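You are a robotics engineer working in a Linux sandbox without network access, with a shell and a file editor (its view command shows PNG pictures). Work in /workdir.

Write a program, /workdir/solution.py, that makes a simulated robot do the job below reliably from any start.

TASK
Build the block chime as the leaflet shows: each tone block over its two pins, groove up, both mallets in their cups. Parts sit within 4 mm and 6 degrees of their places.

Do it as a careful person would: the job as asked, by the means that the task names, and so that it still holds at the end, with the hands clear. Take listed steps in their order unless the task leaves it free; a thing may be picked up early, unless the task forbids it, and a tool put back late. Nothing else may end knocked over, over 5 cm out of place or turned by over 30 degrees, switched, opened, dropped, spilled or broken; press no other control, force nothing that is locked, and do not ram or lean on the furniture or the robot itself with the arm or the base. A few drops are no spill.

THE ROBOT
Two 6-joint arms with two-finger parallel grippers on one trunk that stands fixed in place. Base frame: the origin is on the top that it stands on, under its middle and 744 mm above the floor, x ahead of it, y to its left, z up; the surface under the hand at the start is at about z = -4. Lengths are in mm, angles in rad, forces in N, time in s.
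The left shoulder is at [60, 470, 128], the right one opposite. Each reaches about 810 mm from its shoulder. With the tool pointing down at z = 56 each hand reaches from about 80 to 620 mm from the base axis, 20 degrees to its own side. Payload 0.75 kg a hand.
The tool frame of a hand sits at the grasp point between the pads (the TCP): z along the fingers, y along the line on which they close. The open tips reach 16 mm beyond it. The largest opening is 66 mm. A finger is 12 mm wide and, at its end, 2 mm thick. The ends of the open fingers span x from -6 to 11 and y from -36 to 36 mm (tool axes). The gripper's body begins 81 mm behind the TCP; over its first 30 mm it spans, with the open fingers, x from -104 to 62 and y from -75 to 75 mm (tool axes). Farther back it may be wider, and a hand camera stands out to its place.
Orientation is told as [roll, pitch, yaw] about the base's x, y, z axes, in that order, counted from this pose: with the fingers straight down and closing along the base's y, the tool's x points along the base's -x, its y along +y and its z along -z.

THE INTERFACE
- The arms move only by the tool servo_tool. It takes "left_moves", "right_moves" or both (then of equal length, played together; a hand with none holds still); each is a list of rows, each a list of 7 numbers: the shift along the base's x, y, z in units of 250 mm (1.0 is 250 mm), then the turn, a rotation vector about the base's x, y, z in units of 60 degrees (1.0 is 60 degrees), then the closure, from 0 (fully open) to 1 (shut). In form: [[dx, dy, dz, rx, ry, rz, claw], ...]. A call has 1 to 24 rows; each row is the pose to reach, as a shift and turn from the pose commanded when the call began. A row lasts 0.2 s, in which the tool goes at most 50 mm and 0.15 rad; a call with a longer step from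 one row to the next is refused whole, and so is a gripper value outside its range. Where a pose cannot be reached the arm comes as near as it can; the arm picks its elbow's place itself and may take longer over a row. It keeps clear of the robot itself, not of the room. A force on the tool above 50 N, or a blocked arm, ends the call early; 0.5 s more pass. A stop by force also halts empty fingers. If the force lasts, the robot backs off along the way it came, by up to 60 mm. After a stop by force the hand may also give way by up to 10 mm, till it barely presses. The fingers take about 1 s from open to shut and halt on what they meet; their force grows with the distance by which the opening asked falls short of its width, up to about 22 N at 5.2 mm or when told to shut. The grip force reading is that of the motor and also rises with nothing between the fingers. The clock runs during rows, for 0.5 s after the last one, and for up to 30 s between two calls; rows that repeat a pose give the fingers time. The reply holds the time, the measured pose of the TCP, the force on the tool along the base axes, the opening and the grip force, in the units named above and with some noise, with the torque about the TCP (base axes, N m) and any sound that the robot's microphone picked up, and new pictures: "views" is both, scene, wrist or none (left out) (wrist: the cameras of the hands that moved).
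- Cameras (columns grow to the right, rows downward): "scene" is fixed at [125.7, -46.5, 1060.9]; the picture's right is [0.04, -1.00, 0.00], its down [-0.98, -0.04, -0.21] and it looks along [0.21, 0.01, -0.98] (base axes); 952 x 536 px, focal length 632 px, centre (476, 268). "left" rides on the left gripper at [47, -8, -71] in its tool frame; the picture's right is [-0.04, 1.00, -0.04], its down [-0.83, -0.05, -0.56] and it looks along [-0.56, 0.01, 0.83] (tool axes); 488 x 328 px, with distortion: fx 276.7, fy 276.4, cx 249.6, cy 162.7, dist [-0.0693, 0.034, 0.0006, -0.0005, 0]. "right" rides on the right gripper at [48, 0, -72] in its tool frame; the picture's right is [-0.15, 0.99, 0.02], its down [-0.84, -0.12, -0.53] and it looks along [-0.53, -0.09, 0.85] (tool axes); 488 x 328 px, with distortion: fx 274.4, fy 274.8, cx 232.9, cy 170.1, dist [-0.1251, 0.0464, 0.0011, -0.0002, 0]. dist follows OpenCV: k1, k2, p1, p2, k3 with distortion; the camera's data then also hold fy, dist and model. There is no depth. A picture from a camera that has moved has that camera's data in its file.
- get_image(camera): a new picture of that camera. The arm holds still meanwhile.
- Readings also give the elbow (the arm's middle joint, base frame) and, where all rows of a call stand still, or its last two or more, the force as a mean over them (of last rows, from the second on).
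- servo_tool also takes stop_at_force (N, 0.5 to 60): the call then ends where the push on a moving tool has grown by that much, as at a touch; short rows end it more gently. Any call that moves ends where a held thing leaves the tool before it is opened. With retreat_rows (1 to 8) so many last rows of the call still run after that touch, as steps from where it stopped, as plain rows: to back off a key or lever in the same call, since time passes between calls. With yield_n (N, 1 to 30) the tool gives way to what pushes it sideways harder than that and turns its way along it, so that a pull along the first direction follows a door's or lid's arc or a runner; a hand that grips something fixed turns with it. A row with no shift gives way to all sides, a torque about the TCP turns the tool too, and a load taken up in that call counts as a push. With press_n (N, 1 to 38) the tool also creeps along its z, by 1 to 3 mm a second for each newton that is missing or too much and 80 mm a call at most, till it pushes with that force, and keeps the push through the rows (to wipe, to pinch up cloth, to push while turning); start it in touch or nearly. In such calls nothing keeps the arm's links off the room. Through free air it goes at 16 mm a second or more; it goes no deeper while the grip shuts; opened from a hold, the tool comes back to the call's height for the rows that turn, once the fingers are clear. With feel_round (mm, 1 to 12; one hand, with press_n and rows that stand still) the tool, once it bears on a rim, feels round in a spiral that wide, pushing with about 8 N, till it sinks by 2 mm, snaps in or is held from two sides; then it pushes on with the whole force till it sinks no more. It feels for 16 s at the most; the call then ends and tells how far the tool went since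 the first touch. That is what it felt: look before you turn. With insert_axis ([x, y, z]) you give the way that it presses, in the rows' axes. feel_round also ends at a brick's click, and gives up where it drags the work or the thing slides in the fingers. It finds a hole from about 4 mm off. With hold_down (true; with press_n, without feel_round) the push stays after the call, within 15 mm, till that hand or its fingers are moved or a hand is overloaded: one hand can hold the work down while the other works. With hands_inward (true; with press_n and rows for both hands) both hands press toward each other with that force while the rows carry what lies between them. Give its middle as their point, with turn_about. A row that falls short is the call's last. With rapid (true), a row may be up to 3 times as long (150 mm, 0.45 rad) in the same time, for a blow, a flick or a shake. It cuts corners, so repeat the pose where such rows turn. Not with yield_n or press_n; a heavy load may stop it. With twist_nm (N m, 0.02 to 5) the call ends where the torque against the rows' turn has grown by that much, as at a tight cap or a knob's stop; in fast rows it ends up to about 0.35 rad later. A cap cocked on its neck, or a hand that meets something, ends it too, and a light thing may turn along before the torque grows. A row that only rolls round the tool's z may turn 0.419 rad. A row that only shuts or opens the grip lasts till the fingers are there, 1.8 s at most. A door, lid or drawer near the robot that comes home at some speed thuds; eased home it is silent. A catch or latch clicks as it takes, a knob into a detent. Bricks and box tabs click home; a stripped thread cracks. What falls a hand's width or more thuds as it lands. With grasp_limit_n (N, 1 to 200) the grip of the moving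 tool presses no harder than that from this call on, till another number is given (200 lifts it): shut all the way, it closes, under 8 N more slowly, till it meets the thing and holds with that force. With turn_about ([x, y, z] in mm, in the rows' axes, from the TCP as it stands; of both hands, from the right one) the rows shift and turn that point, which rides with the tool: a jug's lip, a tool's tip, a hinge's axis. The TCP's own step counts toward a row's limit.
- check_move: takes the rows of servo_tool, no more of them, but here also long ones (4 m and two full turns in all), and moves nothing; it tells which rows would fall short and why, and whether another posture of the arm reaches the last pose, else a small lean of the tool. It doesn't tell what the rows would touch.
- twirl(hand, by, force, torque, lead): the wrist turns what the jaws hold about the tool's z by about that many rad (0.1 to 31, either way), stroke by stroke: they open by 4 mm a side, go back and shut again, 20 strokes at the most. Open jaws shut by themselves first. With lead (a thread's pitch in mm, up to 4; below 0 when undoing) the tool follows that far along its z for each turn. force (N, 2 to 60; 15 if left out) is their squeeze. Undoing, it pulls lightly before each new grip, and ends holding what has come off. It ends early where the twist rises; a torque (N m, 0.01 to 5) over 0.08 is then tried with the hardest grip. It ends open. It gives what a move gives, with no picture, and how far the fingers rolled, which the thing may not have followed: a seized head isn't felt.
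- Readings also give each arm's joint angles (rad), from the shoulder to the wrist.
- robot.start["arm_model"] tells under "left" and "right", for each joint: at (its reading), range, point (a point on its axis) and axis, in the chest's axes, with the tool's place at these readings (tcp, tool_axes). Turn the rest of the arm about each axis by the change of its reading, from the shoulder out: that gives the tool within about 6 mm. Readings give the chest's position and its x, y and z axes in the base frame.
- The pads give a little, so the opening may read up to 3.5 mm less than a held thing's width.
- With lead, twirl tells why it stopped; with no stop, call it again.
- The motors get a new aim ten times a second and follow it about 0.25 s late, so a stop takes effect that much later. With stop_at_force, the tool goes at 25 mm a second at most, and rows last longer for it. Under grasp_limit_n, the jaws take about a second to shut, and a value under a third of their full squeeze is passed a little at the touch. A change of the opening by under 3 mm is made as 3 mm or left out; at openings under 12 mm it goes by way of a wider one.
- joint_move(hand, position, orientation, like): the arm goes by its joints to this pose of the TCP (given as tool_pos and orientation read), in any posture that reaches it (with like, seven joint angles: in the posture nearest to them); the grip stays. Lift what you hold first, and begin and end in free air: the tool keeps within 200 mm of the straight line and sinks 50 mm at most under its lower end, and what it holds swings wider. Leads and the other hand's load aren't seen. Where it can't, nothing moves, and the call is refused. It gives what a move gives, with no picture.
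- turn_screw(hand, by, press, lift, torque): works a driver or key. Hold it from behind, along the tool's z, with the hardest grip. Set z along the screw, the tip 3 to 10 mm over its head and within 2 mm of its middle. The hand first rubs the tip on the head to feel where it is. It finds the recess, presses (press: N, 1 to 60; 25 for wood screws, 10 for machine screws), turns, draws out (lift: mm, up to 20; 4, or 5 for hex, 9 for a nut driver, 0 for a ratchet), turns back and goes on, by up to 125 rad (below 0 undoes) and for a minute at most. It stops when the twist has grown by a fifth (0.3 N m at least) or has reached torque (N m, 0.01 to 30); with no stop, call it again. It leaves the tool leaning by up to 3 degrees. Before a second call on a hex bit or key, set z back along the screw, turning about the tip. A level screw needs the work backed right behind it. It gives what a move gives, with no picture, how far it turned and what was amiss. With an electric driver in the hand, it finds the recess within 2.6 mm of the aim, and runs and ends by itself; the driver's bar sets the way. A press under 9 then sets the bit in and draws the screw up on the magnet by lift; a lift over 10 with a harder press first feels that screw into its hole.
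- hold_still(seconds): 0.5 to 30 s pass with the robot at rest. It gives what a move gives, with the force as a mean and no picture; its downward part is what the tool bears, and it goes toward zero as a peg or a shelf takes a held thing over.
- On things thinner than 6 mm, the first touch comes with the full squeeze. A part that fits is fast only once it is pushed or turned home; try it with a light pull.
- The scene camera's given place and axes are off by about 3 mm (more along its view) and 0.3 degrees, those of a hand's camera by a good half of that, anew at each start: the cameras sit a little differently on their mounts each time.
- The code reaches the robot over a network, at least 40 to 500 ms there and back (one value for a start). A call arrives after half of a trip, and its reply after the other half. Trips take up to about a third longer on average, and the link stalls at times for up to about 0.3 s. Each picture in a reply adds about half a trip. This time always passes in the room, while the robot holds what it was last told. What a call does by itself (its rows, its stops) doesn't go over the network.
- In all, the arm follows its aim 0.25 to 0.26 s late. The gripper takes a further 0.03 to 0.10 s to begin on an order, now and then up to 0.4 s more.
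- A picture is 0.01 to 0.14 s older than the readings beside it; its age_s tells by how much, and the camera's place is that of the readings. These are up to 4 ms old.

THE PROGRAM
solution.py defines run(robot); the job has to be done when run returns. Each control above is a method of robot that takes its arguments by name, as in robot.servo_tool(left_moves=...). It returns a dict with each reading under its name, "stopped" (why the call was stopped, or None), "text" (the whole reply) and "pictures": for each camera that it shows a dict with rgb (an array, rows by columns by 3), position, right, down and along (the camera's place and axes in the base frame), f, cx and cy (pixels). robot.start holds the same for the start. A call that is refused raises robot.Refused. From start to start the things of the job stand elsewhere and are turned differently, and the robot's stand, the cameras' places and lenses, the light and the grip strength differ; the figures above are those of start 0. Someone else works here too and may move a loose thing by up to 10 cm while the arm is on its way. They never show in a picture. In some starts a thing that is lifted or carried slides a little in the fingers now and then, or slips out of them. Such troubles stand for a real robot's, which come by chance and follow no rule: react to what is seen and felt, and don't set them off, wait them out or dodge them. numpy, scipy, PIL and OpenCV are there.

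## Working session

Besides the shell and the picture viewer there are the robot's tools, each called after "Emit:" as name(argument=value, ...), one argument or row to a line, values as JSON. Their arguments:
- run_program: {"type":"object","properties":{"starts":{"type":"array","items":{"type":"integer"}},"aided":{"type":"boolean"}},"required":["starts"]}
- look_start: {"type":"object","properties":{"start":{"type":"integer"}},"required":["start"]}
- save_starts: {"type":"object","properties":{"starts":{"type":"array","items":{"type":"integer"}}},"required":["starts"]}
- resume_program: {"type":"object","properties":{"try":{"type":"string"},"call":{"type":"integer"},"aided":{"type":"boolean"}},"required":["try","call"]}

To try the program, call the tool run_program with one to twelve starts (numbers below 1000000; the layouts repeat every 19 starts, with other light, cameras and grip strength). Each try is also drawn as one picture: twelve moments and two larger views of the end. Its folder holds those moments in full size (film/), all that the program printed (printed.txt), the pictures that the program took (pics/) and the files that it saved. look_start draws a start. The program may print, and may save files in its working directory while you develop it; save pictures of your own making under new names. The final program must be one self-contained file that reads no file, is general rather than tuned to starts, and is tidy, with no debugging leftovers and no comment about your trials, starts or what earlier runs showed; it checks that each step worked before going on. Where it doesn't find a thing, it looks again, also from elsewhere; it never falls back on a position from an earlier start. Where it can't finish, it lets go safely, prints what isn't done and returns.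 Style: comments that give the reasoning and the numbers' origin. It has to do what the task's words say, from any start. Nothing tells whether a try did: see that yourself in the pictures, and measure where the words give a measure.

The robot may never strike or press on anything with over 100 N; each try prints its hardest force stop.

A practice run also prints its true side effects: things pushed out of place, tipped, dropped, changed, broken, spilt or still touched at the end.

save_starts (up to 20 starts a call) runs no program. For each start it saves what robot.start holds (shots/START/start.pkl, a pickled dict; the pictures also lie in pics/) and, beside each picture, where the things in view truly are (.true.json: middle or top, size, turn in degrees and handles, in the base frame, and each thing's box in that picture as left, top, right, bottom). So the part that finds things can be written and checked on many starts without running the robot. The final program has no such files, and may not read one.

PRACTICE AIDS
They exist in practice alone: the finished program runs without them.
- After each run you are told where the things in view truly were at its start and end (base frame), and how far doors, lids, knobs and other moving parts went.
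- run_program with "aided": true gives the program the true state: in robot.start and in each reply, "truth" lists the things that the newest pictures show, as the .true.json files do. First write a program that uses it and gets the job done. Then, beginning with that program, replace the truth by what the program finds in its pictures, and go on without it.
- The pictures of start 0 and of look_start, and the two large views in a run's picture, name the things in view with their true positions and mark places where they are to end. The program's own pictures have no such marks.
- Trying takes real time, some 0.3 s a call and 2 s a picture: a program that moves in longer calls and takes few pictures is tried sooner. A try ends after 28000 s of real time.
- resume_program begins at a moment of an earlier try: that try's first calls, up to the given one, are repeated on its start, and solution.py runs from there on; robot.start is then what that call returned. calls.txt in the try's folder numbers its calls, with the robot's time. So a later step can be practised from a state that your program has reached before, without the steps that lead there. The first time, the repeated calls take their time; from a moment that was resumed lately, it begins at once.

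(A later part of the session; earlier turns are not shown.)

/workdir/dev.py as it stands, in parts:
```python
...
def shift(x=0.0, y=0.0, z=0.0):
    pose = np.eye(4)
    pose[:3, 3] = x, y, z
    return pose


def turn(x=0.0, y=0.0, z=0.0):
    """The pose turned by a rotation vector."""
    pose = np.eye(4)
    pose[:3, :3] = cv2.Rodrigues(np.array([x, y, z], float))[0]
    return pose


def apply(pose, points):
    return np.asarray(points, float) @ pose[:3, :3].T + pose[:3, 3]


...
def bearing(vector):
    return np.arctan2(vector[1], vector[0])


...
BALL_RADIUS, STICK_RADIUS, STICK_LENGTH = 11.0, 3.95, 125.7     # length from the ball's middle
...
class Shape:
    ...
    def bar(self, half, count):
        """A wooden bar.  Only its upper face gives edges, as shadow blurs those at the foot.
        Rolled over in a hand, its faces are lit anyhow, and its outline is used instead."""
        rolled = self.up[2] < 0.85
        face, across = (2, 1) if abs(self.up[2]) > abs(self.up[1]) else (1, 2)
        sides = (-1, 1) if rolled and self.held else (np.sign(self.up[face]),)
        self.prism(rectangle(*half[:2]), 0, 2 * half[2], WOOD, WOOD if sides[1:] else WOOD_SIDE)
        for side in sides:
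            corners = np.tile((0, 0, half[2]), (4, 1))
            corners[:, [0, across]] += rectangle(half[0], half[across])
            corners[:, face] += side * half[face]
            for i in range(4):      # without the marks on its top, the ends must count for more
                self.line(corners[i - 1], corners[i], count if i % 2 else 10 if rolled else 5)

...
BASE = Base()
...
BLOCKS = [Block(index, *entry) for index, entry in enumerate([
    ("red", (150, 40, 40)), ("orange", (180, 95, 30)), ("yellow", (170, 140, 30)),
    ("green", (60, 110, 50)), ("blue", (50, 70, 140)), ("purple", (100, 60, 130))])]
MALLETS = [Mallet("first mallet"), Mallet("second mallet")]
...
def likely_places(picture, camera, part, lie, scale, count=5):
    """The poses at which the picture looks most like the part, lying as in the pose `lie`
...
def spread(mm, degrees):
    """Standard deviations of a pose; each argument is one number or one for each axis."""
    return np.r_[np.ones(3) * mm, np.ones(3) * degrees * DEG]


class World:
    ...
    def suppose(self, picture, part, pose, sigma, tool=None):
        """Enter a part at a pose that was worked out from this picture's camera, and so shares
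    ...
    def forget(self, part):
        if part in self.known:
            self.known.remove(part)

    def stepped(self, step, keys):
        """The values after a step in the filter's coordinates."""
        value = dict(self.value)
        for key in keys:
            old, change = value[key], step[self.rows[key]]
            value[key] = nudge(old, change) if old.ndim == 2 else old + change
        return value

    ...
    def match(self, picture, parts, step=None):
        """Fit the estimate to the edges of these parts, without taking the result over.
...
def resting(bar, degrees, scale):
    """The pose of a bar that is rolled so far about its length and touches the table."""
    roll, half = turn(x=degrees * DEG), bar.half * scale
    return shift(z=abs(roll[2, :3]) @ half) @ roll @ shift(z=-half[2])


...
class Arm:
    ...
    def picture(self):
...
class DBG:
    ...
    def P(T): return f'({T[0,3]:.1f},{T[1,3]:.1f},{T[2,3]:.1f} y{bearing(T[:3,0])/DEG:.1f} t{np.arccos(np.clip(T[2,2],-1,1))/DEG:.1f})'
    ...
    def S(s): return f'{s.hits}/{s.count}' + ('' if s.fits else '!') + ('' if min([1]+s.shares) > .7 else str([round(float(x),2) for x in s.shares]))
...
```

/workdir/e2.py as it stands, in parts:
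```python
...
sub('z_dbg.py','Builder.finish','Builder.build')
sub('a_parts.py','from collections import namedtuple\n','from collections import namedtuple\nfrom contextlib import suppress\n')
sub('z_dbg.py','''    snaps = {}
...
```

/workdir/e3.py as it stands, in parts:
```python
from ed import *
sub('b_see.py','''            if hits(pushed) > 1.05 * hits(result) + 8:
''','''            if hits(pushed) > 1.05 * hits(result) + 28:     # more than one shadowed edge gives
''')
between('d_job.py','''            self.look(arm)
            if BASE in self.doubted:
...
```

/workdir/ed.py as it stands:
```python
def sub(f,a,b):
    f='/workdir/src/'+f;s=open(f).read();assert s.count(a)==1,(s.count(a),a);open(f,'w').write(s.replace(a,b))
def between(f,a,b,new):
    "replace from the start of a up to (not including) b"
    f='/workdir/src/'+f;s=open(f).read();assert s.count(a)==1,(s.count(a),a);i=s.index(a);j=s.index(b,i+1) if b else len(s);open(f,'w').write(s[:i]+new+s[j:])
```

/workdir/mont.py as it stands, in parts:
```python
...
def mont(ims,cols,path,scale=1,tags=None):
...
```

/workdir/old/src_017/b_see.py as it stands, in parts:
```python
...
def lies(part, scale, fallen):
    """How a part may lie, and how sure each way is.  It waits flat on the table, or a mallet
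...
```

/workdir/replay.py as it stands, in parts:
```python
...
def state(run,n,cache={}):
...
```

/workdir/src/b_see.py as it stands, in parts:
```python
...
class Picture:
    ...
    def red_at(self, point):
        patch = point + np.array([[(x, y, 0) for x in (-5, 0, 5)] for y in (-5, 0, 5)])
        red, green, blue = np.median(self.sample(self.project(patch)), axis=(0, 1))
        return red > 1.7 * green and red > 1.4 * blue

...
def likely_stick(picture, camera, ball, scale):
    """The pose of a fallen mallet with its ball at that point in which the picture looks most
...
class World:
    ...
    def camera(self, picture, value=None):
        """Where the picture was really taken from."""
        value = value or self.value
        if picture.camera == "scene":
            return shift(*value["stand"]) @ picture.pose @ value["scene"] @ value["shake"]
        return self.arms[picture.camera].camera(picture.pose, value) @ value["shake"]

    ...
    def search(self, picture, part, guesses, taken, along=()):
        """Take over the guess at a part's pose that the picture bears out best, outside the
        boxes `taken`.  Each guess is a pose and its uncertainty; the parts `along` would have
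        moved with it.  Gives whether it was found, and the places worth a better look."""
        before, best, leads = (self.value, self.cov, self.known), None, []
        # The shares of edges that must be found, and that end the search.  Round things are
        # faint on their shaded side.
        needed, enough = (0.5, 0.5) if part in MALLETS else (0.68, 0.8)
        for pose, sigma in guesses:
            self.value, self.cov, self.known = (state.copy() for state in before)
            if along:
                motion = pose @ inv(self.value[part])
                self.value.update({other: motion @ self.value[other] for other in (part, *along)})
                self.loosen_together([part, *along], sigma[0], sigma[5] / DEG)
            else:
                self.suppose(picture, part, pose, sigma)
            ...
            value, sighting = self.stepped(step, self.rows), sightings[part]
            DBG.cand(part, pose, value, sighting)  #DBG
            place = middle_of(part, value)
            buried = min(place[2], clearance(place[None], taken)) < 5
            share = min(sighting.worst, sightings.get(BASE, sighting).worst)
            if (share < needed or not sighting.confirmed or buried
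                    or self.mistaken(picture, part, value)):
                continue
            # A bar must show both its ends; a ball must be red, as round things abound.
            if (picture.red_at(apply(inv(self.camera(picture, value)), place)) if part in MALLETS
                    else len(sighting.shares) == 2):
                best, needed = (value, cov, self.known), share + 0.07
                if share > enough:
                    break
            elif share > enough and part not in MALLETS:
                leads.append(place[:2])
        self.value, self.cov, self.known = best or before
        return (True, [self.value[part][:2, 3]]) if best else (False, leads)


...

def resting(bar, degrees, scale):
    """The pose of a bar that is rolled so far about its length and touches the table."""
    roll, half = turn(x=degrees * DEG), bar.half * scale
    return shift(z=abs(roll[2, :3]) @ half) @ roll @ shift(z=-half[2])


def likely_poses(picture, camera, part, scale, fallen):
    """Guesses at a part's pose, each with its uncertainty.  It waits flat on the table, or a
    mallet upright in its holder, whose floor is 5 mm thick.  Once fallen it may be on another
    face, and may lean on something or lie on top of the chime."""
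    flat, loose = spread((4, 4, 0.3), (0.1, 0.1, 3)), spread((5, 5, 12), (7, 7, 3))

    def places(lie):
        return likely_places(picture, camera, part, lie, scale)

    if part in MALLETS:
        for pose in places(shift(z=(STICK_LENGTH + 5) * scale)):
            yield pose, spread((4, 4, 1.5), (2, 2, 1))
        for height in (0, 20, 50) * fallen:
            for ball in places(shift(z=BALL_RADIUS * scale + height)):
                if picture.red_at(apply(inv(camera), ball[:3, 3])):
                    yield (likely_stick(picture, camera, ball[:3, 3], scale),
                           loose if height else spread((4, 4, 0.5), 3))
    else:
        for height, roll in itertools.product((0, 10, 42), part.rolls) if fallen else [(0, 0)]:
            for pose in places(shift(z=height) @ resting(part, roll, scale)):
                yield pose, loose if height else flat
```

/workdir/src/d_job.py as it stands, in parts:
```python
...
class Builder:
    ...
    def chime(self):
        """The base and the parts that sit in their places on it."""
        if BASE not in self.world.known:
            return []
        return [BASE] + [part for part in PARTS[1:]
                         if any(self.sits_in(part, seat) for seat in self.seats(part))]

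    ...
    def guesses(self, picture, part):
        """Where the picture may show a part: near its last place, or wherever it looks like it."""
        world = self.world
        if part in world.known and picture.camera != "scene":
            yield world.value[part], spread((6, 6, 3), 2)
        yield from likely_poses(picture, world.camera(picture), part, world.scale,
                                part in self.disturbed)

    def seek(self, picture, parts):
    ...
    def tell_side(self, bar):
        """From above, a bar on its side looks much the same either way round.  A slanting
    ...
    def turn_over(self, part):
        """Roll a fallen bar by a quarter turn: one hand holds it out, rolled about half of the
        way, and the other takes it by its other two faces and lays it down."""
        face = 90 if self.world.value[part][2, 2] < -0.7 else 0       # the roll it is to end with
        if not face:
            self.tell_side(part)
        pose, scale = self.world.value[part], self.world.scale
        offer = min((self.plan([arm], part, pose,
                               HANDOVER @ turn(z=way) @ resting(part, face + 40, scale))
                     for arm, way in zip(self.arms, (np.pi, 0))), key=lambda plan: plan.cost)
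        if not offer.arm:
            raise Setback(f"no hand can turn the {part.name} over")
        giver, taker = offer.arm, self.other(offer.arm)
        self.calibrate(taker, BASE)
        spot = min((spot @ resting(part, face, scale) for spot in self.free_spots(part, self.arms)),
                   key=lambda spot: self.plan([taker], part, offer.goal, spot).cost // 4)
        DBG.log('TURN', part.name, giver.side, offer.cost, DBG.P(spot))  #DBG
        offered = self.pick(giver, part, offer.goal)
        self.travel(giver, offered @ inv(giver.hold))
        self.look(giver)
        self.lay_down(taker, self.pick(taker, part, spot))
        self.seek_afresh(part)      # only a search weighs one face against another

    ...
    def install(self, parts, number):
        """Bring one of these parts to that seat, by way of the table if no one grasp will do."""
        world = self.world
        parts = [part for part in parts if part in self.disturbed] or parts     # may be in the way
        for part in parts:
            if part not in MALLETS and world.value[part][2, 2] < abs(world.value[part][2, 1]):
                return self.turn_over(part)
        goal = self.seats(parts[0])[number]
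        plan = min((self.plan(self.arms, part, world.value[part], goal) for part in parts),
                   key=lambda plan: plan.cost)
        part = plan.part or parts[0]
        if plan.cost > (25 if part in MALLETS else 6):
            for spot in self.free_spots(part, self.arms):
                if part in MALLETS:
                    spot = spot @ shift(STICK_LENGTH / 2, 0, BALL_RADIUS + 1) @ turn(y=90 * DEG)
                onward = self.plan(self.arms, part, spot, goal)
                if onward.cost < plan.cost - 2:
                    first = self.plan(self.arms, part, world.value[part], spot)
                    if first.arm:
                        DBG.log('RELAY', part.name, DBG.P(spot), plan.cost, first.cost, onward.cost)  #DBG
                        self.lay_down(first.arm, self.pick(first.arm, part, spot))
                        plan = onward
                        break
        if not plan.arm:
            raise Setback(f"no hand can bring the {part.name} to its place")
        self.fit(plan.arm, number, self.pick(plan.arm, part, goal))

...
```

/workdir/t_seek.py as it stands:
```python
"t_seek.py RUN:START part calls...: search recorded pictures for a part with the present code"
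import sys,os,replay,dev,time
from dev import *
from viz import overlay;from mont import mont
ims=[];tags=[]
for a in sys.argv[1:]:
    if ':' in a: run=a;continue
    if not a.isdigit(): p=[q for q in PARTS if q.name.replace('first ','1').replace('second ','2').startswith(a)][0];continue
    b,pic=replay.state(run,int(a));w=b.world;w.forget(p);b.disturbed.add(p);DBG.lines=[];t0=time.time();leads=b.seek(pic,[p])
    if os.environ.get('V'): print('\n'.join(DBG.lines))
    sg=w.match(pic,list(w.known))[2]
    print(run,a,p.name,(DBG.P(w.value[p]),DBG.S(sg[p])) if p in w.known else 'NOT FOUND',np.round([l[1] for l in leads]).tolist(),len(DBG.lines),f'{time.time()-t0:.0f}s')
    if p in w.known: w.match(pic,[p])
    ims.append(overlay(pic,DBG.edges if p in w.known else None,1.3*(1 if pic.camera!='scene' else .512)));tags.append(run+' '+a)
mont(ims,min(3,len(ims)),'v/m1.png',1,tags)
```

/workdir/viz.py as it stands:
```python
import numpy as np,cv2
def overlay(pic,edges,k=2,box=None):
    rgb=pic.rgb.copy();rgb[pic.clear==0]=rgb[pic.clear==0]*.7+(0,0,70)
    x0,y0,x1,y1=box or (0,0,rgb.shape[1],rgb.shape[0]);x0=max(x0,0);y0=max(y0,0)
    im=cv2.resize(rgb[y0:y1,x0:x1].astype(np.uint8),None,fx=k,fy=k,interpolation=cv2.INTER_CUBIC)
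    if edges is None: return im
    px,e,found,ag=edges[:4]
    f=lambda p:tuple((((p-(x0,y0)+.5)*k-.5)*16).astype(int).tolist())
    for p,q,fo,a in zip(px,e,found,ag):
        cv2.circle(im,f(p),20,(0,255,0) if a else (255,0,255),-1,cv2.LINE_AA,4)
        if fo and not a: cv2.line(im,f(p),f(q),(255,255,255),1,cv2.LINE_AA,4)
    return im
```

View /workdir/v/m1.png

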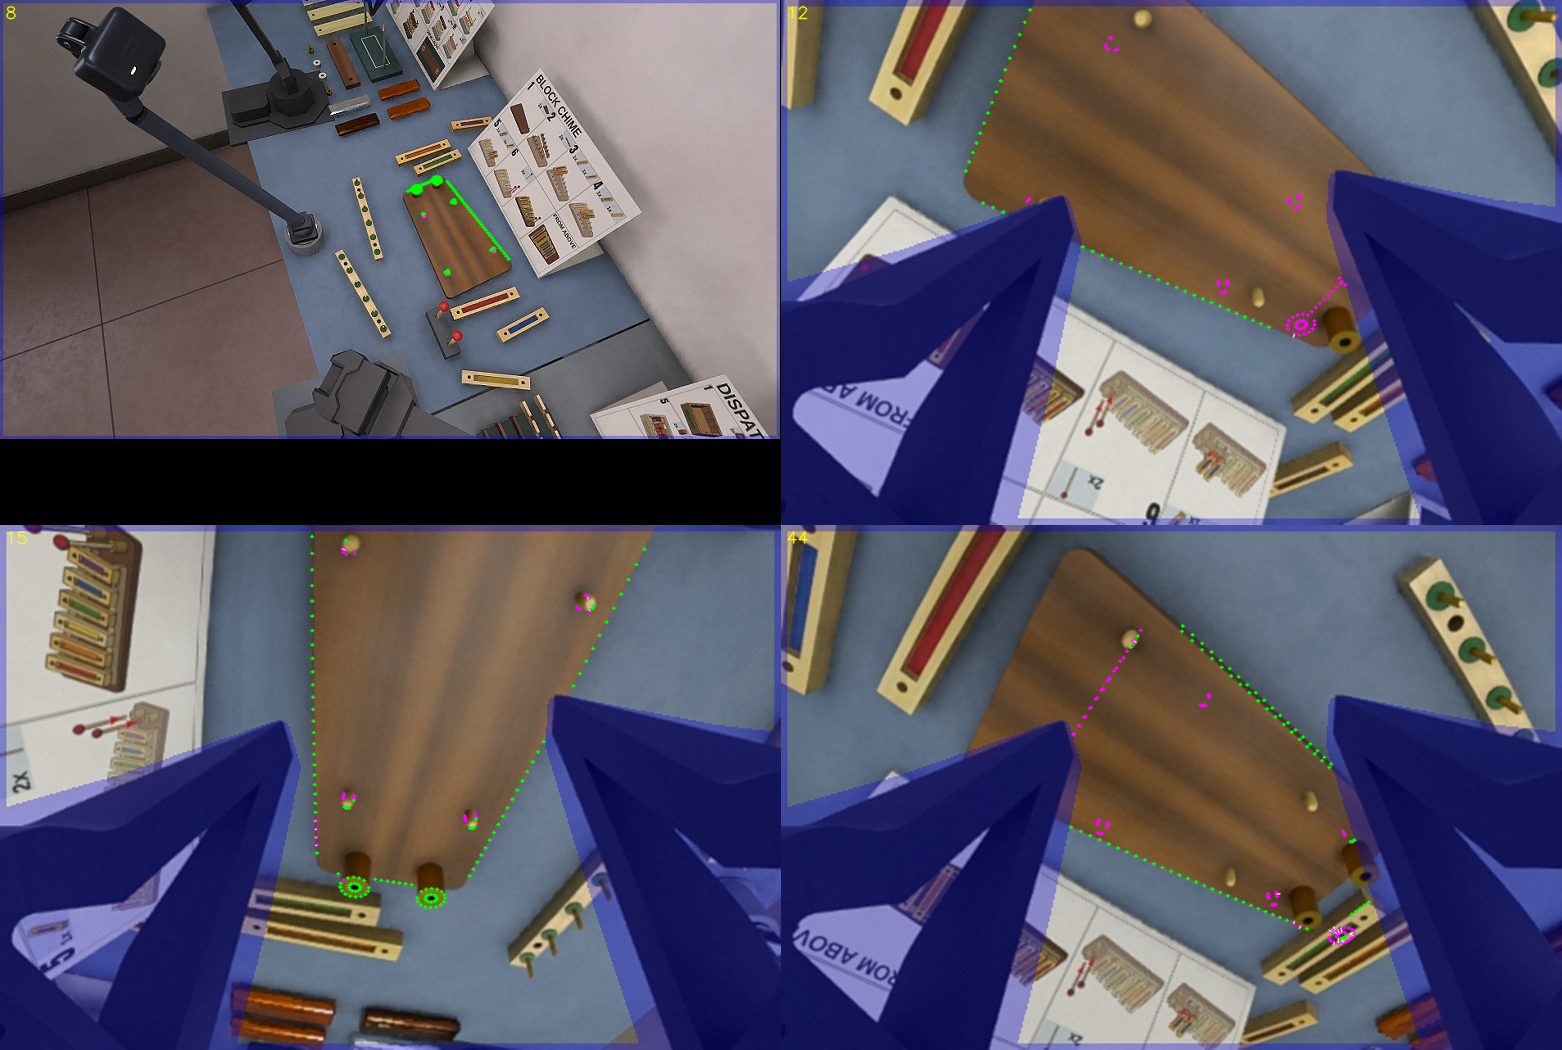

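```bash
cd /workdir && export OMP_NUM_THREADS=1 && cp -r src old/src_024 && python - <<'E'
from ed import *
sub('b_see.py','''            # A bar must show both its ends; a ball must be red, as round things abound.
            if (picture.red_at(apply(inv(self.camera(picture, value)), place)) if part in MALLETS
                    else len(sighting.shares) == 2):
''','''            # A ball must be red, as round things abound.  Anything else must show both its
            # ends, though for the tapering base one end and two whole edges will do.
            if (picture.red_at(apply(inv(self.camera(picture, value)), place)) if part in MALLETS
                    else len(sighting.shares) + (part is BASE and sighting.hits > 70) >= 2):
''')
E
python build.py dev; W=150 ./lg 024:9 995 1075 'cand|travel' | head -60
```

```text
[995] move (347.7,-487.5,54.0 y-21.9 t0.1) left [ 0.25 -0.16 0.35 0.01 0.04 -0.04] F [ 0.1 0.7 -3.6]
[996] look yel:80/81 blu:8/8 hold (-0.3,-0.3,-20.7 y179.8 t0.1) d [-0.09 -0.08 0.36 -0.1 -0.18 -0. ]
[996] SABOTAGE yellow block seat
[1001] move (376.8,-149.9,141.4 y13.5 t0.7) left [-0.68 -1.34 1.87 0.23 -0.18 -0.07] F [ 0.1 0.5 -2.8]
[1002] SETBACK dropped on purpose yellow block
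[1004] move (377.3,-148.4,191.9 y13.5 t0.4) left [-0.95 -0.94 -0.9 -0.26 0.35 -0.01] F [-0.7 0.2 -2.2]
[1008] look right bas:20/20 1ra:88/112 gre:45/45 blu:93/93 pur:91/113![0.33, 1.0] 2ra:36/65 red:66/68 ora:46/77
[1011] look right bas:97/105 1ra:90/115[0.53, 1.0] gre:90/90 2ra:77/99[0.54, 1.0] red:101/101 ora:70/89
[1015] RELAY yellow block (220.0,-20.0,0.0 y90.0 t0.0) 8.29 10.31 0.19
[1015] PICK yellow block right (377.9,-158.1,51.5 y10.0 t7.5) cost 10.31 grasp (0.0,3.8,22.7 y0.0 t16.0) open 41.96
[1019] look right 1ra:33/38 blu:60/60 2ra:107/115 red:95/97 ora:18/56! yel:32/112![0.56, 0.52]
[1022] look right bas:19/19 1ra:90/95 gre:35/35 blu:112/112 pur:89/111![0.33, 1.0] 2ra:27/38[0.68] red:72/73 ora:71/72 yel:51/91[0.78, 0.56]
[1022] PICK yellow block right (378.1,-158.4,51.8 y9.7 t7.0) cost 10.31 grasp (0.0,3.8,22.7 y0.0 t16.0) open 41.96
[1025] look right bas:2/4 1ra:34/39 blu:61/61 2ra:107/114 red:95/98[0.68, 1.0] ora:17/55! yel:32/113![0.48, 0.52]
[1028] look right bas:19/19 1ra:88/94 gre:33/33 blu:112/112 pur:89/111![0.33, 1.0] 2ra:27/38[0.68] red:74/74 ora:72/72 yel:49/90[0.78, 0.56]
[1028] PICK yellow block right (378.1,-158.6,51.9 y9.7 t6.6) cost 10.31 grasp (0.0,3.8,22.7 y0.0 t16.0) open 41.96
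[1031] look right bas:1/2 1ra:31/38 blu:61/61 2ra:104/113 red:96/98 ora:16/55! yel:32/113![0.48, 0.52]
[1034] look right bas:19/19 1ra:90/96 gre:33/33 blu:110/110 pur:88/111![0.33, 0.9] 2ra:28/38 red:74/75 ora:74/74 yel:51/90[0.7, 0.56]
[1034] PICK yellow block right (378.2,-158.7,51.8 y9.7 t6.3) cost 10.31 grasp (0.0,3.8,22.7 y0.0 t16.0) open 41.96
[1037] look right bas:15/17 1ra:31/40 blu:62/62 2ra:107/114 red:97/98 ora:16/55! yel:31/113![0.41, 0.52]
[1040] look right bas:18/19 1ra:89/95 gre:35/35 blu:108/108 pur:90/112![0.33, 1.0] 2ra:27/38[0.68] red:74/74 ora:74/74 yel:44/91[0.7, 0.56]
[1040] SETBACK the yellow block is not seen clearly enough to take it
[1046] RELAY yellow block (220.0,-20.0,0.0 y90.0 t0.0) 8.29 10.31 0.19
[1046] PICK yellow block right (378.2,-158.8,51.8 y9.7 t5.9) cost 10.31 grasp (0.0,3.8,22.7 y0.0 t16.0) open 41.96
[1050] look right bas:37/38 1ra:30/40 blu:60/60 2ra:105/113 red:95/99[0.62, 1.0] ora:17/56! yel:31/113![0.56, 0.52]
[1053] look right bas:19/19 1ra:89/98 gre:33/33 blu:112/112 pur:88/111![0.33, 1.0] 2ra:27/37[0.68] red:72/72 ora:69/69 yel:44/91[0.7, 0.56]
[1053] PICK yellow block right (378.3,-158.9,51.8 y9.7 t5.6) cost 10.29 grasp (0.0,1.7,21.5 y0.0 t8.0) open 41.96
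[1056] look right bas:12/12 1ra:37/41 blu:56/56 2ra:108/114 red:92/95 ora:20/58! yel:31/106![0.56, 0.6]
[1059] look right bas:18/18 1ra:91/96 gre:37/37 blu:112/112 pur:91/113![0.33, 1.0] 2ra:25/37[0.68] red:74/75 ora:74/75 yel:52/91[0.78, 0.56]
[1059] PICK yellow block right (378.3,-159.0,51.8 y9.7 t5.1) cost 9.97 grasp (0.0,1.7,21.5 y0.0 t8.0) open 41.96
[1062] look right bas:13/13 1ra:36/40 blu:57/57 2ra:108/115 red:98/100 ora:19/57! yel:31/107![0.48, 0.6]
[1065] look right bas:19/19 1ra:90/97 gre:34/34 blu:107/107 pur:85/111![0.33, 0.9] 2ra:27/36 red:73/74 ora:72/72 yel:47/91[0.7, 0.56]
[1065] PICK yellow block right (378.4,-159.2,51.7 y9.7 t4.8) cost 9.67 grasp (0.0,1.7,21.5 y0.0 t8.0) open 41.96
[1068] look right bas:14/14 1ra:37/40 blu:55/55 2ra:109/117 red:93/96 ora:18/57! yel:32/108![0.56, 0.6]
[1071] look right bas:19/19 1ra:87/97 gre:35/35 blu:109/109 pur:89/112![0.33, 1.0] 2ra:28/37 red:72/73 ora:71/71 yel:46/96[0.7, 0.56]
[1071] SETBACK the yellow block is not seen clearly enough to take it
```

```bash
cd /workdir && export OMP_NUM_THREADS=1 && K=1.3 python replay.py 024:9 1008 1011 1019 1022 024:4 785 788 2>&1 | tail -3; grep -n "cand yel" runs/024_start9/log.txt | grep -E "\[10(08|11)\]" | awk '{split($0,a," "); print}' | cut -c1-110 | grep -v '!' ; W=150 ./lg 024:4 775 900 'cand|travel|move' | head -50
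```

```text
    (start,calls,_),snaps=cache[run];sn=snaps[n]
                                        ~~~~~^^^
KeyError: 785
1071:[1008]    cand yellow block 0.32 (552.7,371.2,19.1 y5.1 t180.0) s 1.075 12/19
1072:[1008]    cand yellow block 0.32 (592.6,374.8,19.1 y5.0 t180.0) s 1.075 13/20
1085:[1008]    cand yellow block 0.31 (581.6,353.2,29.0 y5.0 t179.5) s 1.075 11/18
1086:[1008]    cand yellow block 0.31 (551.7,350.7,29.0 y5.0 t179.5) s 1.075 12/19
1090:[1008]    cand yellow block 0.36 (381.0,-206.3,46.2 y9.5 t4.2) s 1.075 81/97[0.65, 0.52]
1104:[1011]    cand yellow block 0.50 (417.8,119.1,0.0 y9.5 t0.0) s 1.075 83/83
1114:[1011]    cand yellow block 0.31 (424.5,-64.4,19.1 y106.9 t180.0) s 1.075 14/14
1117:[1011]    cand yellow block 0.49 (419.2,112.3,4.8 y9.5 t0.5) s 1.075 82/82
1127:[1011]    cand yellow block 0.54 (377.9,-158.1,51.5 y10.0 t7.5) s 1.075 85/103
[775] look yel:80/83 blu:8/8 hold (-1.4,-0.1,-20.4 y0.1 t0.4) d [ 0.25 0.97 0.29 0.14 -0.12 0.32]
[775] SABOTAGE yellow block seat
[781] SETBACK dropped on purpose yellow block
[787] look right bas:48/48 2ra:85/90 gre:15/15 pur:120/120 1ra:96/101 red:81/81 ora:55/70
[790] look right bas:26/37 2ra:61/65 gre:118/118 1ra:91/95 red:89/89 ora:80/107![0.11, 0.88]
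[798] look right bas:38/40 2ra:82/93 gre:41/41 pur:119/119 1ra:71/79 red:89/89 ora:42/50
[801] look right bas:115/116 2ra:80/87 blu:120/120 1ma:20/28 2ma:26/28 1ra:54/56 red:18/18 ora:15/28
[805] look right bas:110/112 2ra:1/1 blu:26/26 1ra:71/71
[809] look right bas:77/77 2ra:26/26 1ma:12/12 2ma:28/28 1ra:43/46
[813] look right bas:16/16 blu:119/119 1ma:27/28 2ma:28/28
[817] look right bas:39/39 blu:50/50
[822] look right 1ma:28/28
[827] look right bas:136/136 2ra:35/42 gre:87/87 pur:109/110 1ra:89/99 red:96/96 ora:45/68
[831] look right bas:67/69 2ra:92/101 gre:11/11 1ra:59/65 red:46/46 ora:26/44
[835] look right bas:85/87 2ra:37/37 gre:92/93 pur:17/18 1ra:43/45 red:16/16
[839] look right bas:43/43 2ra:50/63 gre:120/120 pur:111/111 1ra:41/54 red:39/39 ora:32/52
[843] look right bas:30/31 2ra:91/106 gre:38/38 pur:120/120 1ra:21/34 red:79/79 ora:41/64
[847] look right bas:54/55 2ra:6/8 gre:6/6 1ra:37/46 red:90/90 ora:31/32
[854] look left bas:37/37 2ra:5/6 gre:120/120 pur:120/120 1ra:6/6 red:63/63 ora:11/17
[858] look left bas:17/17 gre:115/115 pur:119/119
[866] look right bas:30/30 gre:55/55 pur:16/16 1ra:8/13 red:15/15
[872] TURN orange block right 1.26 (212.4,-15.6,12.8 y60.0 t90.0)
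[872] PICK orange block right (420.8,-41.4,53.4 y1.6 t177.4) cost 1.26 grasp (0.0,-0.0,-2.5 y0.0 t180.0) open 32.55
[876] look right bas:69/69 2ra:26/48 gre:80/80 1ra:110/125 red:101/101 ora:47/66
[879] look right bas:10/10 2ra:42/48 gre:4/4 1ra:25/36 red:31/31 ora:33/50
[887] SETBACK a finger met something beside the orange block
[893] pushed 332 483 [-0.51 -2.38 -0. -0. 0. 0.03]
[893] look right bas:45/45 2ra:88/91 gre:23/23 pur:120/120 1ra:94/98 red:86/86 ora:27/72![0.54, 0.93]
[896] look right bas:21/36 2ra:60/64 gre:118/118 1ra:93/96 red:89/89 ora:15/76!
```

```bash
cd /workdir && export OMP_NUM_THREADS=1 && K=1.05 python replay.py 024:9 1008 1011 1019 024:4 787 790 876 2>&1 | tail -3; grep "cand yel" runs/024_start4/log.txt | grep -E "\[7(87|90)\]" | cut -c1-110 | grep -v '!'
```

```text
[787]    cand yellow block 0.35 (439.8,0.3,0.0 y0.2 t0.0) s 0.983 1/2
[787]    cand yellow block 0.43 (445.1,15.9,9.7 y0.2 t0.8) s 0.983 1/1
[787]    cand yellow block 0.35 (442.2,-25.2,9.8 y0.7 t1.9) s 0.983 7/7
[787]    cand yellow block 0.33 (409.7,-5.0,5.2 y0.3 t1.3) s 0.983 6/9
[787]    cand yellow block 0.38 (428.0,-4.9,37.9 y1.7 t0.3) s 0.983 95/99
[790]    cand yellow block 0.40 (427.5,27.5,0.0 y0.0 t0.0) s 0.983 2/2
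[790]    cand yellow block 0.37 (387.5,26.8,-0.0 y0.4 t0.0) s 0.983 2/2
[790]    cand yellow block 0.36 (252.8,370.6,17.5 y5.9 t180.0) s 0.983 29/59
[790]    cand yellow block 0.39 (428.7,19.7,9.7 y0.2 t0.7) s 0.983 4/4
[790]    cand yellow block 0.38 (393.7,17.5,10.0 y0.0 t0.1) s 0.983 2/2
```

View /workdir/v/m1.png

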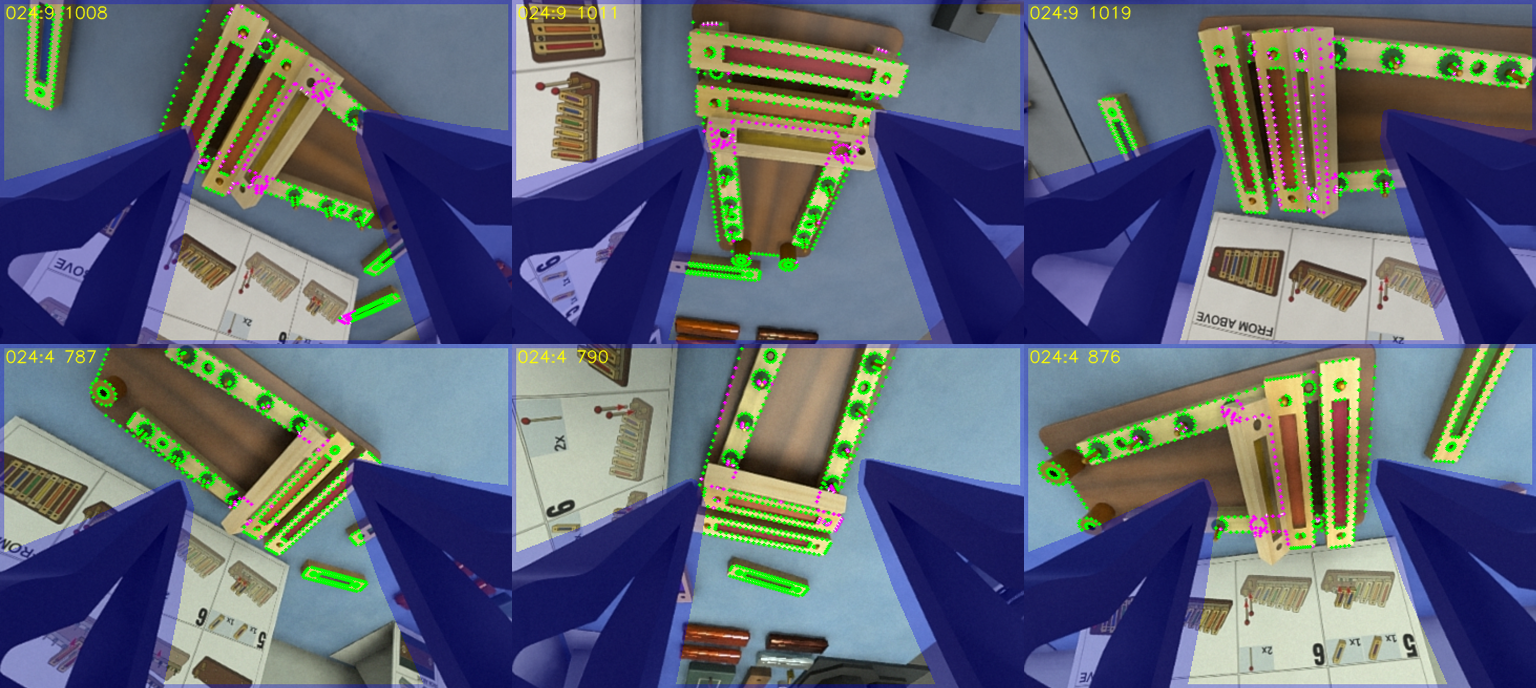

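```bash
cd /workdir && export OMP_NUM_THREADS=1 && python - <<'E'
from ed import *
sub('a_parts.py','''        Rolled over in a hand, its faces are lit anyhow, and its outline is used instead."""
        rolled = self.up[2] < 0.85
        face, across = (2, 1) if abs(self.up[2]) > abs(self.up[1]) else (1, 2)
        sides = (-1, 1) if rolled and self.held else (np.sign(self.up[face]),)
''','''        Aslant, or rolled over in a hand, its faces are lit anyhow, and its outline is used."""
        face, across = (2, 1) if abs(self.up[2]) > abs(self.up[1]) else (1, 2)
        rolled, aslant = self.up[2] < 0.85, abs(self.up[across]) > 0.45
        sides = (-1, 1) if aslant or rolled and self.held else (np.sign(self.up[face]),)
''')
sub('b_see.py','''        for height, roll in itertools.product((0, 10, 42), part.rolls) if fallen else [(0, 0)]:
''','''        lies = list(itertools.product((0, 10, 42), part.rolls))
        lies += [(height, roll - 45) for height in (10, 38) for roll in part.rolls[1:]]
        for height, roll in lies if fallen else lies[:1]:
''')
E
python build.py dev; sed -i 's/needed, enough = (0.5, 0.5) if part in MALLETS else (0.68, 0.8)/needed, enough = (0.5, 0.5) if part in MALLETS else (0.68, 0.999)/' dev.py; V=1 python t_seek.py 024:9 yel 1008 1011 1019 024:4 yel 787 790 798 827 831 843 | grep -v '!' | awk '/cand/{split($NF,a,"/"); if (a[1]+0<40 && $0 !~ /\]$/) next} {print}' | cut -c1-130
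```

```text
[0]    cand yellow block 0.36 (381.0,-206.3,46.2 y9.5 t4.2) s 1.075 81/97[0.65, 0.52]
[0]    cand yellow block 0.41 (376.8,-147.9,56.0 y9.6 t42.6) s 1.075 100/100
024:9 1008 yellow block ('(376.8,-147.9,56.0 y9.6 t42.6)', '99/99') [[377.0, -148.0]] 53 15s
[0]    cand yellow block 0.50 (417.8,119.1,0.0 y9.5 t0.0) s 1.075 83/83
[0]    cand yellow block 0.49 (419.2,112.3,4.8 y9.5 t0.5) s 1.075 82/82
[0]    cand yellow block 0.54 (377.9,-158.1,51.5 y10.0 t7.5) s 1.075 85/103
[0]    cand yellow block 0.41 (427.2,75.9,30.3 y9.5 t4.1) s 1.075 70/75[0.63]
[0]    cand yellow block 0.35 (405.5,-221.8,59.7 y9.9 t179.3) s 1.075 61/73
[0]    cand yellow block 0.44 (376.4,-148.1,57.0 y9.6 t42.9) s 1.075 84/84
024:9 1011 yellow block ('(376.4,-148.1,57.0 y9.6 t42.9)', '84/84') [[376.0, -148.0]] 48 16s
[0]    cand yellow block 0.46 (406.5,-222.4,39.4 y9.8 t0.6) s 1.075 88/88
[0]    cand yellow block 0.40 (396.4,-182.0,38.0 y9.3 t1.2) s 1.075 28/40[0.47, 1.0]
[0]    cand yellow block 0.32 (427.6,-218.1,39.1 y10.0 t0.9) s 1.075 18/34[0.52]
024:9 1019 yellow block NOT FOUND [] 57 14s
[0]    cand yellow block 0.38 (428.0,-4.9,37.9 y1.7 t0.3) s 0.983 95/99
024:4 787 yellow block NOT FOUND [] 65 19s
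[0]    cand yellow block 0.36 (361.2,104.5,-0.7 y170.2 t44.5) s 0.983 40/45
024:4 790 yellow block NOT FOUND [] 60 23s
024:4 798 yellow block NOT FOUND [] 65 16s
[0]    cand yellow block 0.37 (355.3,117.9,0.0 y170.8 t0.0) s 0.983 55/55
024:4 827 yellow block NOT FOUND [] 63 22s
024:4 831 yellow block NOT FOUND [] 60 14s
024:4 843 yellow block NOT FOUND [] 60 14s
```

```bash
cd /workdir && export OMP_NUM_THREADS=1 && cat > t_c.py <<'E'
import sys,replay,dev,time
from dev import *
from viz import overlay;from mont import mont
p=BLOCKS[2];ims=[];tags=[]
for n in (787,790,798,827,831,843):
    b,pic=replay.state('024:4',n);w=b.world;w.forget(p);before=(w.value,w.cov,w.known);last=w.value[p].copy();res=[];t0=time.time()
    for roll in (-50,50):
      for dx,dy in itertools.product((-10,0,10),(-10,0,10)):
        w.value,w.cov,w.known=(s.copy() for s in before)
        g=shift(*last[:2,3],38)@turn(z=bearing(last[:,0]))@shift(dx,dy)@resting(p,roll,w.scale)
        w.suppose(pic,p,g,spread((5,5,12),(7,7,3)));st,cov,sg=w.match(pic,[p]);v=w.stepped(st,w.rows)[p];res.append((sg[p].evidence,DBG.S(sg[p]),DBG.P(v),v[2,:3].round(2),roll,dx,dy,DBG.edges))
    res.sort(key=lambda r:-r[0]);print(n,DBG.P(last),f'{time.time()-t0:.0f}s');[print('  ',*r[:-1]) for r in res[:2]]
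    ims.append(overlay(pic,res[0][-1],1.05));tags.append(str(n))
    w.value,w.cov,w.known=before
    print('   ncc',[DBG.P(q)+f'{DBG.ncc[q.tobytes()]:.2f}' for q in likely_places(pic,w.camera(pic),p,shift(z=38)@resting(p,45,w.scale),w.scale)][:5])
mont(ims,3,'v/m1.png',1,tags)
E
python t_c.py
```

```text
787 (428.2,-74.2,116.1 y5.5 t2.2) 2s
   74 76/78 (427.8,-73.3,49.5 y1.5 t45.2) [ 0.01 -0.71  0.7 ] -50 0 0
   73 75/77 (427.7,-73.3,49.5 y1.5 t45.2) [ 0.01 -0.71  0.7 ] -50 -10 0
   ncc ['(476.7,86.4,47.0 y-75.0 t45.0)0.37', '(464.6,93.5,47.0 y105.0 t45.0)0.34', '(468.1,111.3,47.0 y-70.0 t45.0)0.34', '(415.0,-59.9,47.0 y180.0 t45.0)0.32', '(560.3,56.3,47.0 y35.0 t45.0)0.32']
790 (428.2,-74.2,116.1 y5.5 t2.2) 2s
   65 65/65 (427.2,-73.6,50.7 y2.1 t44.9) [-0.02 -0.71  0.71] -50 -10 10
   61 62/63 (427.3,-72.5,49.0 y2.8 t44.5) [-0.04 -0.7   0.71] -50 10 10
   ncc ['(408.9,64.9,47.0 y-10.0 t45.0)0.41', '(381.9,69.7,47.0 y-10.0 t45.0)0.39', '(418.8,-3.8,47.0 y0.0 t45.0)0.34', '(392.7,45.0,47.0 y170.0 t45.0)0.33', '(428.4,265.3,47.0 y5.0 t45.0)0.32']
798 (428.2,-74.1,116.1 y5.5 t2.2) 2s
   81 83/85 (428.2,-73.3,49.2 y1.4 t45.3) [ 0.01 -0.71  0.7 ] -50 0 0
   81 83/85 (428.3,-73.1,48.9 y1.4 t45.1) [ 0.02 -0.71  0.71] -50 0 10
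   ncc ['(476.6,90.3,47.0 y-75.0 t45.0)0.37', '(457.5,111.2,47.0 y110.0 t45.0)0.35', '(466.8,114.6,47.0 y-70.0 t45.0)0.34', '(466.9,85.3,47.0 y110.0 t45.0)0.34', '(558.3,56.4,47.0 y30.0 t45.0)0.31']
827 (428.2,-74.2,116.1 y5.5 t2.2) 2s
   33 35/37 (422.9,-79.1,58.6 y4.0 t47.8) [-0.06 -0.74  0.67] -50 10 10
   32 34/36 (425.1,-77.0,55.2 y3.1 t47.9) [-0.04 -0.74  0.67] -50 0 10
   ncc ['(352.0,60.4,47.0 y-10.0 t45.0)0.37', '(552.1,-304.3,47.0 y165.0 t45.0)0.36', '(410.0,-64.9,47.0 y180.0 t45.0)0.36', '(455.3,79.5,47.0 y-75.0 t45.0)0.35', '(402.5,-7.6,47.0 y0.0 t45.0)0.34']
831 (428.2,-74.2,116.1 y5.5 t2.2) 2s
   38 39/40 (427.2,-75.6,53.0 y3.2 t48.8) [-0.05 -0.75  0.66] -50 0 10
   36 36/36 (427.3,-76.5,53.4 y3.5 t51.3) [-0.06 -0.78  0.62] -50 0 0
   ncc ['(563.8,-367.6,47.0 y0.0 t45.0)0.33', '(570.2,152.0,47.0 y60.0 t45.0)0.32', '(566.2,-382.4,47.0 y180.0 t45.0)0.32', '(577.1,139.3,47.0 y-120.0 t45.0)0.32']
843 (428.1,-74.2,116.1 y5.5 t2.2) 2s
   93 93/93 (427.5,-73.9,50.2 y1.5 t46.0) [ 0.01 -0.72  0.69] -50 -10 0
   92 92/92 (427.6,-73.8,50.0 y1.5 t46.0) [ 0.01 -0.72  0.7 ] -50 0 0
   ncc ['(481.6,91.7,47.0 y-75.0 t45.0)0.37', '(468.1,103.6,47.0 y105.0 t45.0)0.34', '(474.4,118.3,47.0 y-75.0 t45.0)0.34', '(561.9,58.0,47.0 y30.0 t45.0)0.31']
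```

```bash
cd /workdir && export OMP_NUM_THREADS=1 && python - <<'E'
from ed import *
s=open('src/b_see.py').read()
i=s.index('def likely_poses(')
s=s[:i]+'''def likely_poses(picture, camera, part, scale, fallen, last):
    """Guesses at a part's pose, each with its uncertainty.  It waits flat on the table, or a
    mallet upright in its holder, whose floor is 5 mm thick.  Once fallen, most likely from
    its `last` pose, it may be on another face, lean on something or lie on top of the chime."""
    flat, loose = spread((4, 4, 0.3), (0.1, 0.1, 3)), spread((5, 5, 12), (7, 7, 3))

    def places(lie):
        return likely_places(picture, camera, part, lie, scale)

    if part in MALLETS:
        for pose in places(shift(z=(STICK_LENGTH + 5) * scale)):
            yield pose, spread((4, 4, 1.5), (2, 2, 1))
        for height in (0, 20, 50) * fallen:
            for ball in places(shift(z=BALL_RADIUS * scale + height)):
                if picture.red_at(apply(inv(camera), ball[:3, 3])):
                    yield (likely_stick(picture, camera, ball[:3, 3], scale),
                           loose if height else spread((4, 4, 0.5), 3))
    else:
        below = [shift(*last[:2, 3]) @ turn(z=bearing(last[:, 0]) + way) for way in (0, np.pi)]
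        lies = list(itertools.product((0, 10, 42), part.rolls))
        lies += [(height, roll - 45) for height in (10, 38) for roll in part.rolls[1:]]
        for height, roll in lies if fallen else lies[:1]:
            lie = shift(z=height) @ resting(part, roll, scale)
            for pose in places(lie) + [spot @ lie for spot in below * fallen]:
                yield pose, loose if height else flat


'''
open('src/b_see.py','w').write(s)
sub('b_see.py','(0.68, 0.8)','(0.68, 0.9)')
sub('b_see.py','elif share > enough and part not in MALLETS:','elif share > 0.8 and part not in MALLETS:')
sub('d_job.py','''        yield from likely_poses(picture, world.camera(picture), part, world.scale,
                                part in self.disturbed)
''','''        pinned = part not in MALLETS and part in self.chime()
        yield from likely_poses(picture, world.camera(picture), part, world.scale,
                                part in self.disturbed and not pinned, world.value[part])
''')
E
python build.py dev; python t_seek.py 024:9 yel 1008 1011 1019 024:4 yel 787 790 798 827 831 843 | cut -c1-130; python build.py resume 024:9 1008; tail -c 300 runs/024_start9/calls.txt; sed -n 1005,1010p runs/024_start9/calls.txt | cut -c1-100
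```

```text
024:9 1008 yellow block ('(376.8,-147.9,56.0 y9.6 t42.6)', '99/99') [[377.0, -148.0]] 75 17s
024:9 1011 yellow block ('(376.4,-148.1,57.0 y9.6 t42.9)', '84/84') [[376.0, -148.0]] 70 19s
024:9 1019 yellow block ('(377.0,-148.3,55.4 y9.8 t43.5)', '98/98') [[377.0, -148.0]] 75 17s
024:4 787 yellow block ('(427.7,-73.3,49.6 y-178.5 t45.0)', '74/76') [[428.0, -73.0]] 84 22s
024:4 790 yellow block ('(429.0,-61.2,62.9 y4.2 t133.9)', '36/39') [[429.0, -61.0]] 86 26s
024:4 798 yellow block ('(428.2,-73.2,49.2 y-178.6 t45.1)', '84/86') [[428.0, -73.0]] 91 19s
024:4 827 yellow block ('(425.0,-77.0,55.3 y-176.9 t47.8)', '34/35') [[425.0, -77.0]] 89 25s
024:4 831 yellow block ('(427.2,-74.2,51.8 y-177.6 t45.4)', '53/55') [[427.0, -74.0]] 79 16s
024:4 843 yellow block ('(427.6,-73.8,49.9 y-178.5 t45.7)', '92/92') [[428.0, -74.0]] 79 16s
e
1166 2114.9 s check_move
1167 2120.6 s servo_tool
1168 2121.8 s servo_tool
1169 2122.2 s get_image
1170 2123.0 s check_move
1171 2126.1 s servo_tool
1172 2126.5 s get_image
1173 2128.1 s servo_tool
1174 2129.3 s servo_tool
1175 2129.8 s check_move
1176 2135.6 s servo_tool
1177 2137.7 s servo_tool
1005 1813.8 s servo_tool
1006 1814.1 s check_move
1007 1816.6 s servo_tool
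1008 1816.9 s get_image
1009 1827.3 s check_move
1010 1831.2 s servo_tool
```

```bash
cd /workdir && export OMP_NUM_THREADS=1 && python - <<'E'
from ed import *
sub('d_job.py','''        face = 90 if self.world.value[part][2, 2] < -0.7 else 0       # the roll it is to end with
        if not face:
            self.tell_side(part)
        pose, scale = self.world.value[part], self.world.scale
''','''        if self.world.value[part][2, 2] > -0.9:
            self.tell_side(part)
        pose, scale = self.world.value[part], self.world.scale
        if not overturned(pose):
            return
        face = 90 if pose[2, 2] < -0.7 else 0       # the roll that it is to end with
''')
sub('d_job.py','''if part not in MALLETS and world.value[part][2, 2] < abs(world.value[part][2, 1]):''','''if part not in MALLETS and overturned(world.value[part]):''')
sub('b_see.py','''def resting(bar, degrees, scale):''','''def overturned(pose):
    """Whether a bar in this pose lies more on its side or top than on its underside."""
    return pose[2, 2] < abs(pose[2, 1])


def resting(bar, degrees, scale):''')
E
(echo "DROPS = {6: 'over'}"; cat s_drop.py) > s_tmp.py; python build.py resume 024:9 1008 s_tmp.py
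```

```text
(no output)
```

Emit:
resume_program(
  try="024_start9",
  call=1008,
  aided=true,
)

```text
start 9: the program ran to its end; ended at 2078 s after 105 calls; force stops 0; side effects: none; picture: runs/025_start9/film.png
truly, at the start (base frame, mm): chime base middle [378.0, -102.0, 22.0], turned 100.0 degrees; pinned rail middle [173.0, 4.0, 22.0], turned 89.0 degrees; pinned rail middle [106.0, -196.0, 22.0], turned 104.0 degrees; red grooved tone block middle [392.0, -312.0, 8.0], turned 2.0 degrees; orange grooved tone block middle [388.0, 163.0, 8.0], turned 5.0 degrees; yellow grooved tone block middle [349.0, -488.0, 8.0], turned -22.0 degrees; green grooved tone block middle [417.0, 118.0, 8.0], turned -171.0 degrees; blue grooved tone block middle [462.0, -387.0, 8.0], turned -170.0 degrees; purple grooved tone block middle [563.0, 219.0, 8.0], turned -7.0 degrees; mallet middle [267.0, -316.0, 77.0], turned -85.0 degrees; mallet middle [273.0, -385.0, 77.0], turned -85.0 degrees; slim dark foil packet middle [229.0, 320.0, 9.0], turned 5.0 degrees; slim copper foil packet middle [398.0, 335.0, 9.0], turned 5.0 degrees; leaflet middle [635.0, -65.0, 135.0], turned -86.0 degrees; slim silver foil packet middle [222.0, 399.0, 9.0], turned 5.0 degrees; slim copper foil packet middle [391.0, 414.0, 9.0], turned 5.0 degrees
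truly, at the end (base frame, mm): chime base middle [378.0, -102.0, 22.0], turned 100.0 degrees; pinned rail middle [440.0, -107.0, 39.0], turned 107.0 degrees; pinned rail middle [323.0, -127.0, 39.0], turned 92.0 degrees; red grooved tone block middle [398.0, -223.0, 48.0], turned -170.0 degrees; orange grooved tone block middle [393.0, -181.0, 48.0], turned -170.0 degrees; yellow grooved tone block middle [383.0, -153.0, 62.0], turned 10.0 degrees; green grooved tone block middle [417.0, 118.0, 8.0], turned -171.0 degrees; blue grooved tone block middle [462.0, -387.0, 8.0], turned -170.0 degrees; purple grooved tone block middle [563.0, 219.0, 8.0], turned -7.0 degrees; mallet middle [267.0, -316.0, 77.0], turned -85.0 degrees; mallet middle [273.0, -385.0, 77.0], turned -85.0 degrees; short divider middle [286.0, -629.0, 19.0], turned -85.0 degrees; short divider middle [321.0, -626.0, 19.0], turned -85.0 degrees; short divider middle [356.0, -623.0, 19.0], turned -85.0 degrees; press base middle [361.0, 587.0, 97.0], turned -85.0 degrees; long divider middle [392.0, -620.0, 19.0], turned -85.0 degrees
Not done: yellow block, green block, blue block, purple block, first mallet, second mallet.  Last trouble: a finger met something beside the yellow block.
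[1113] END calls 1113 pics 19 real s 237.17 cpu 76.19
```

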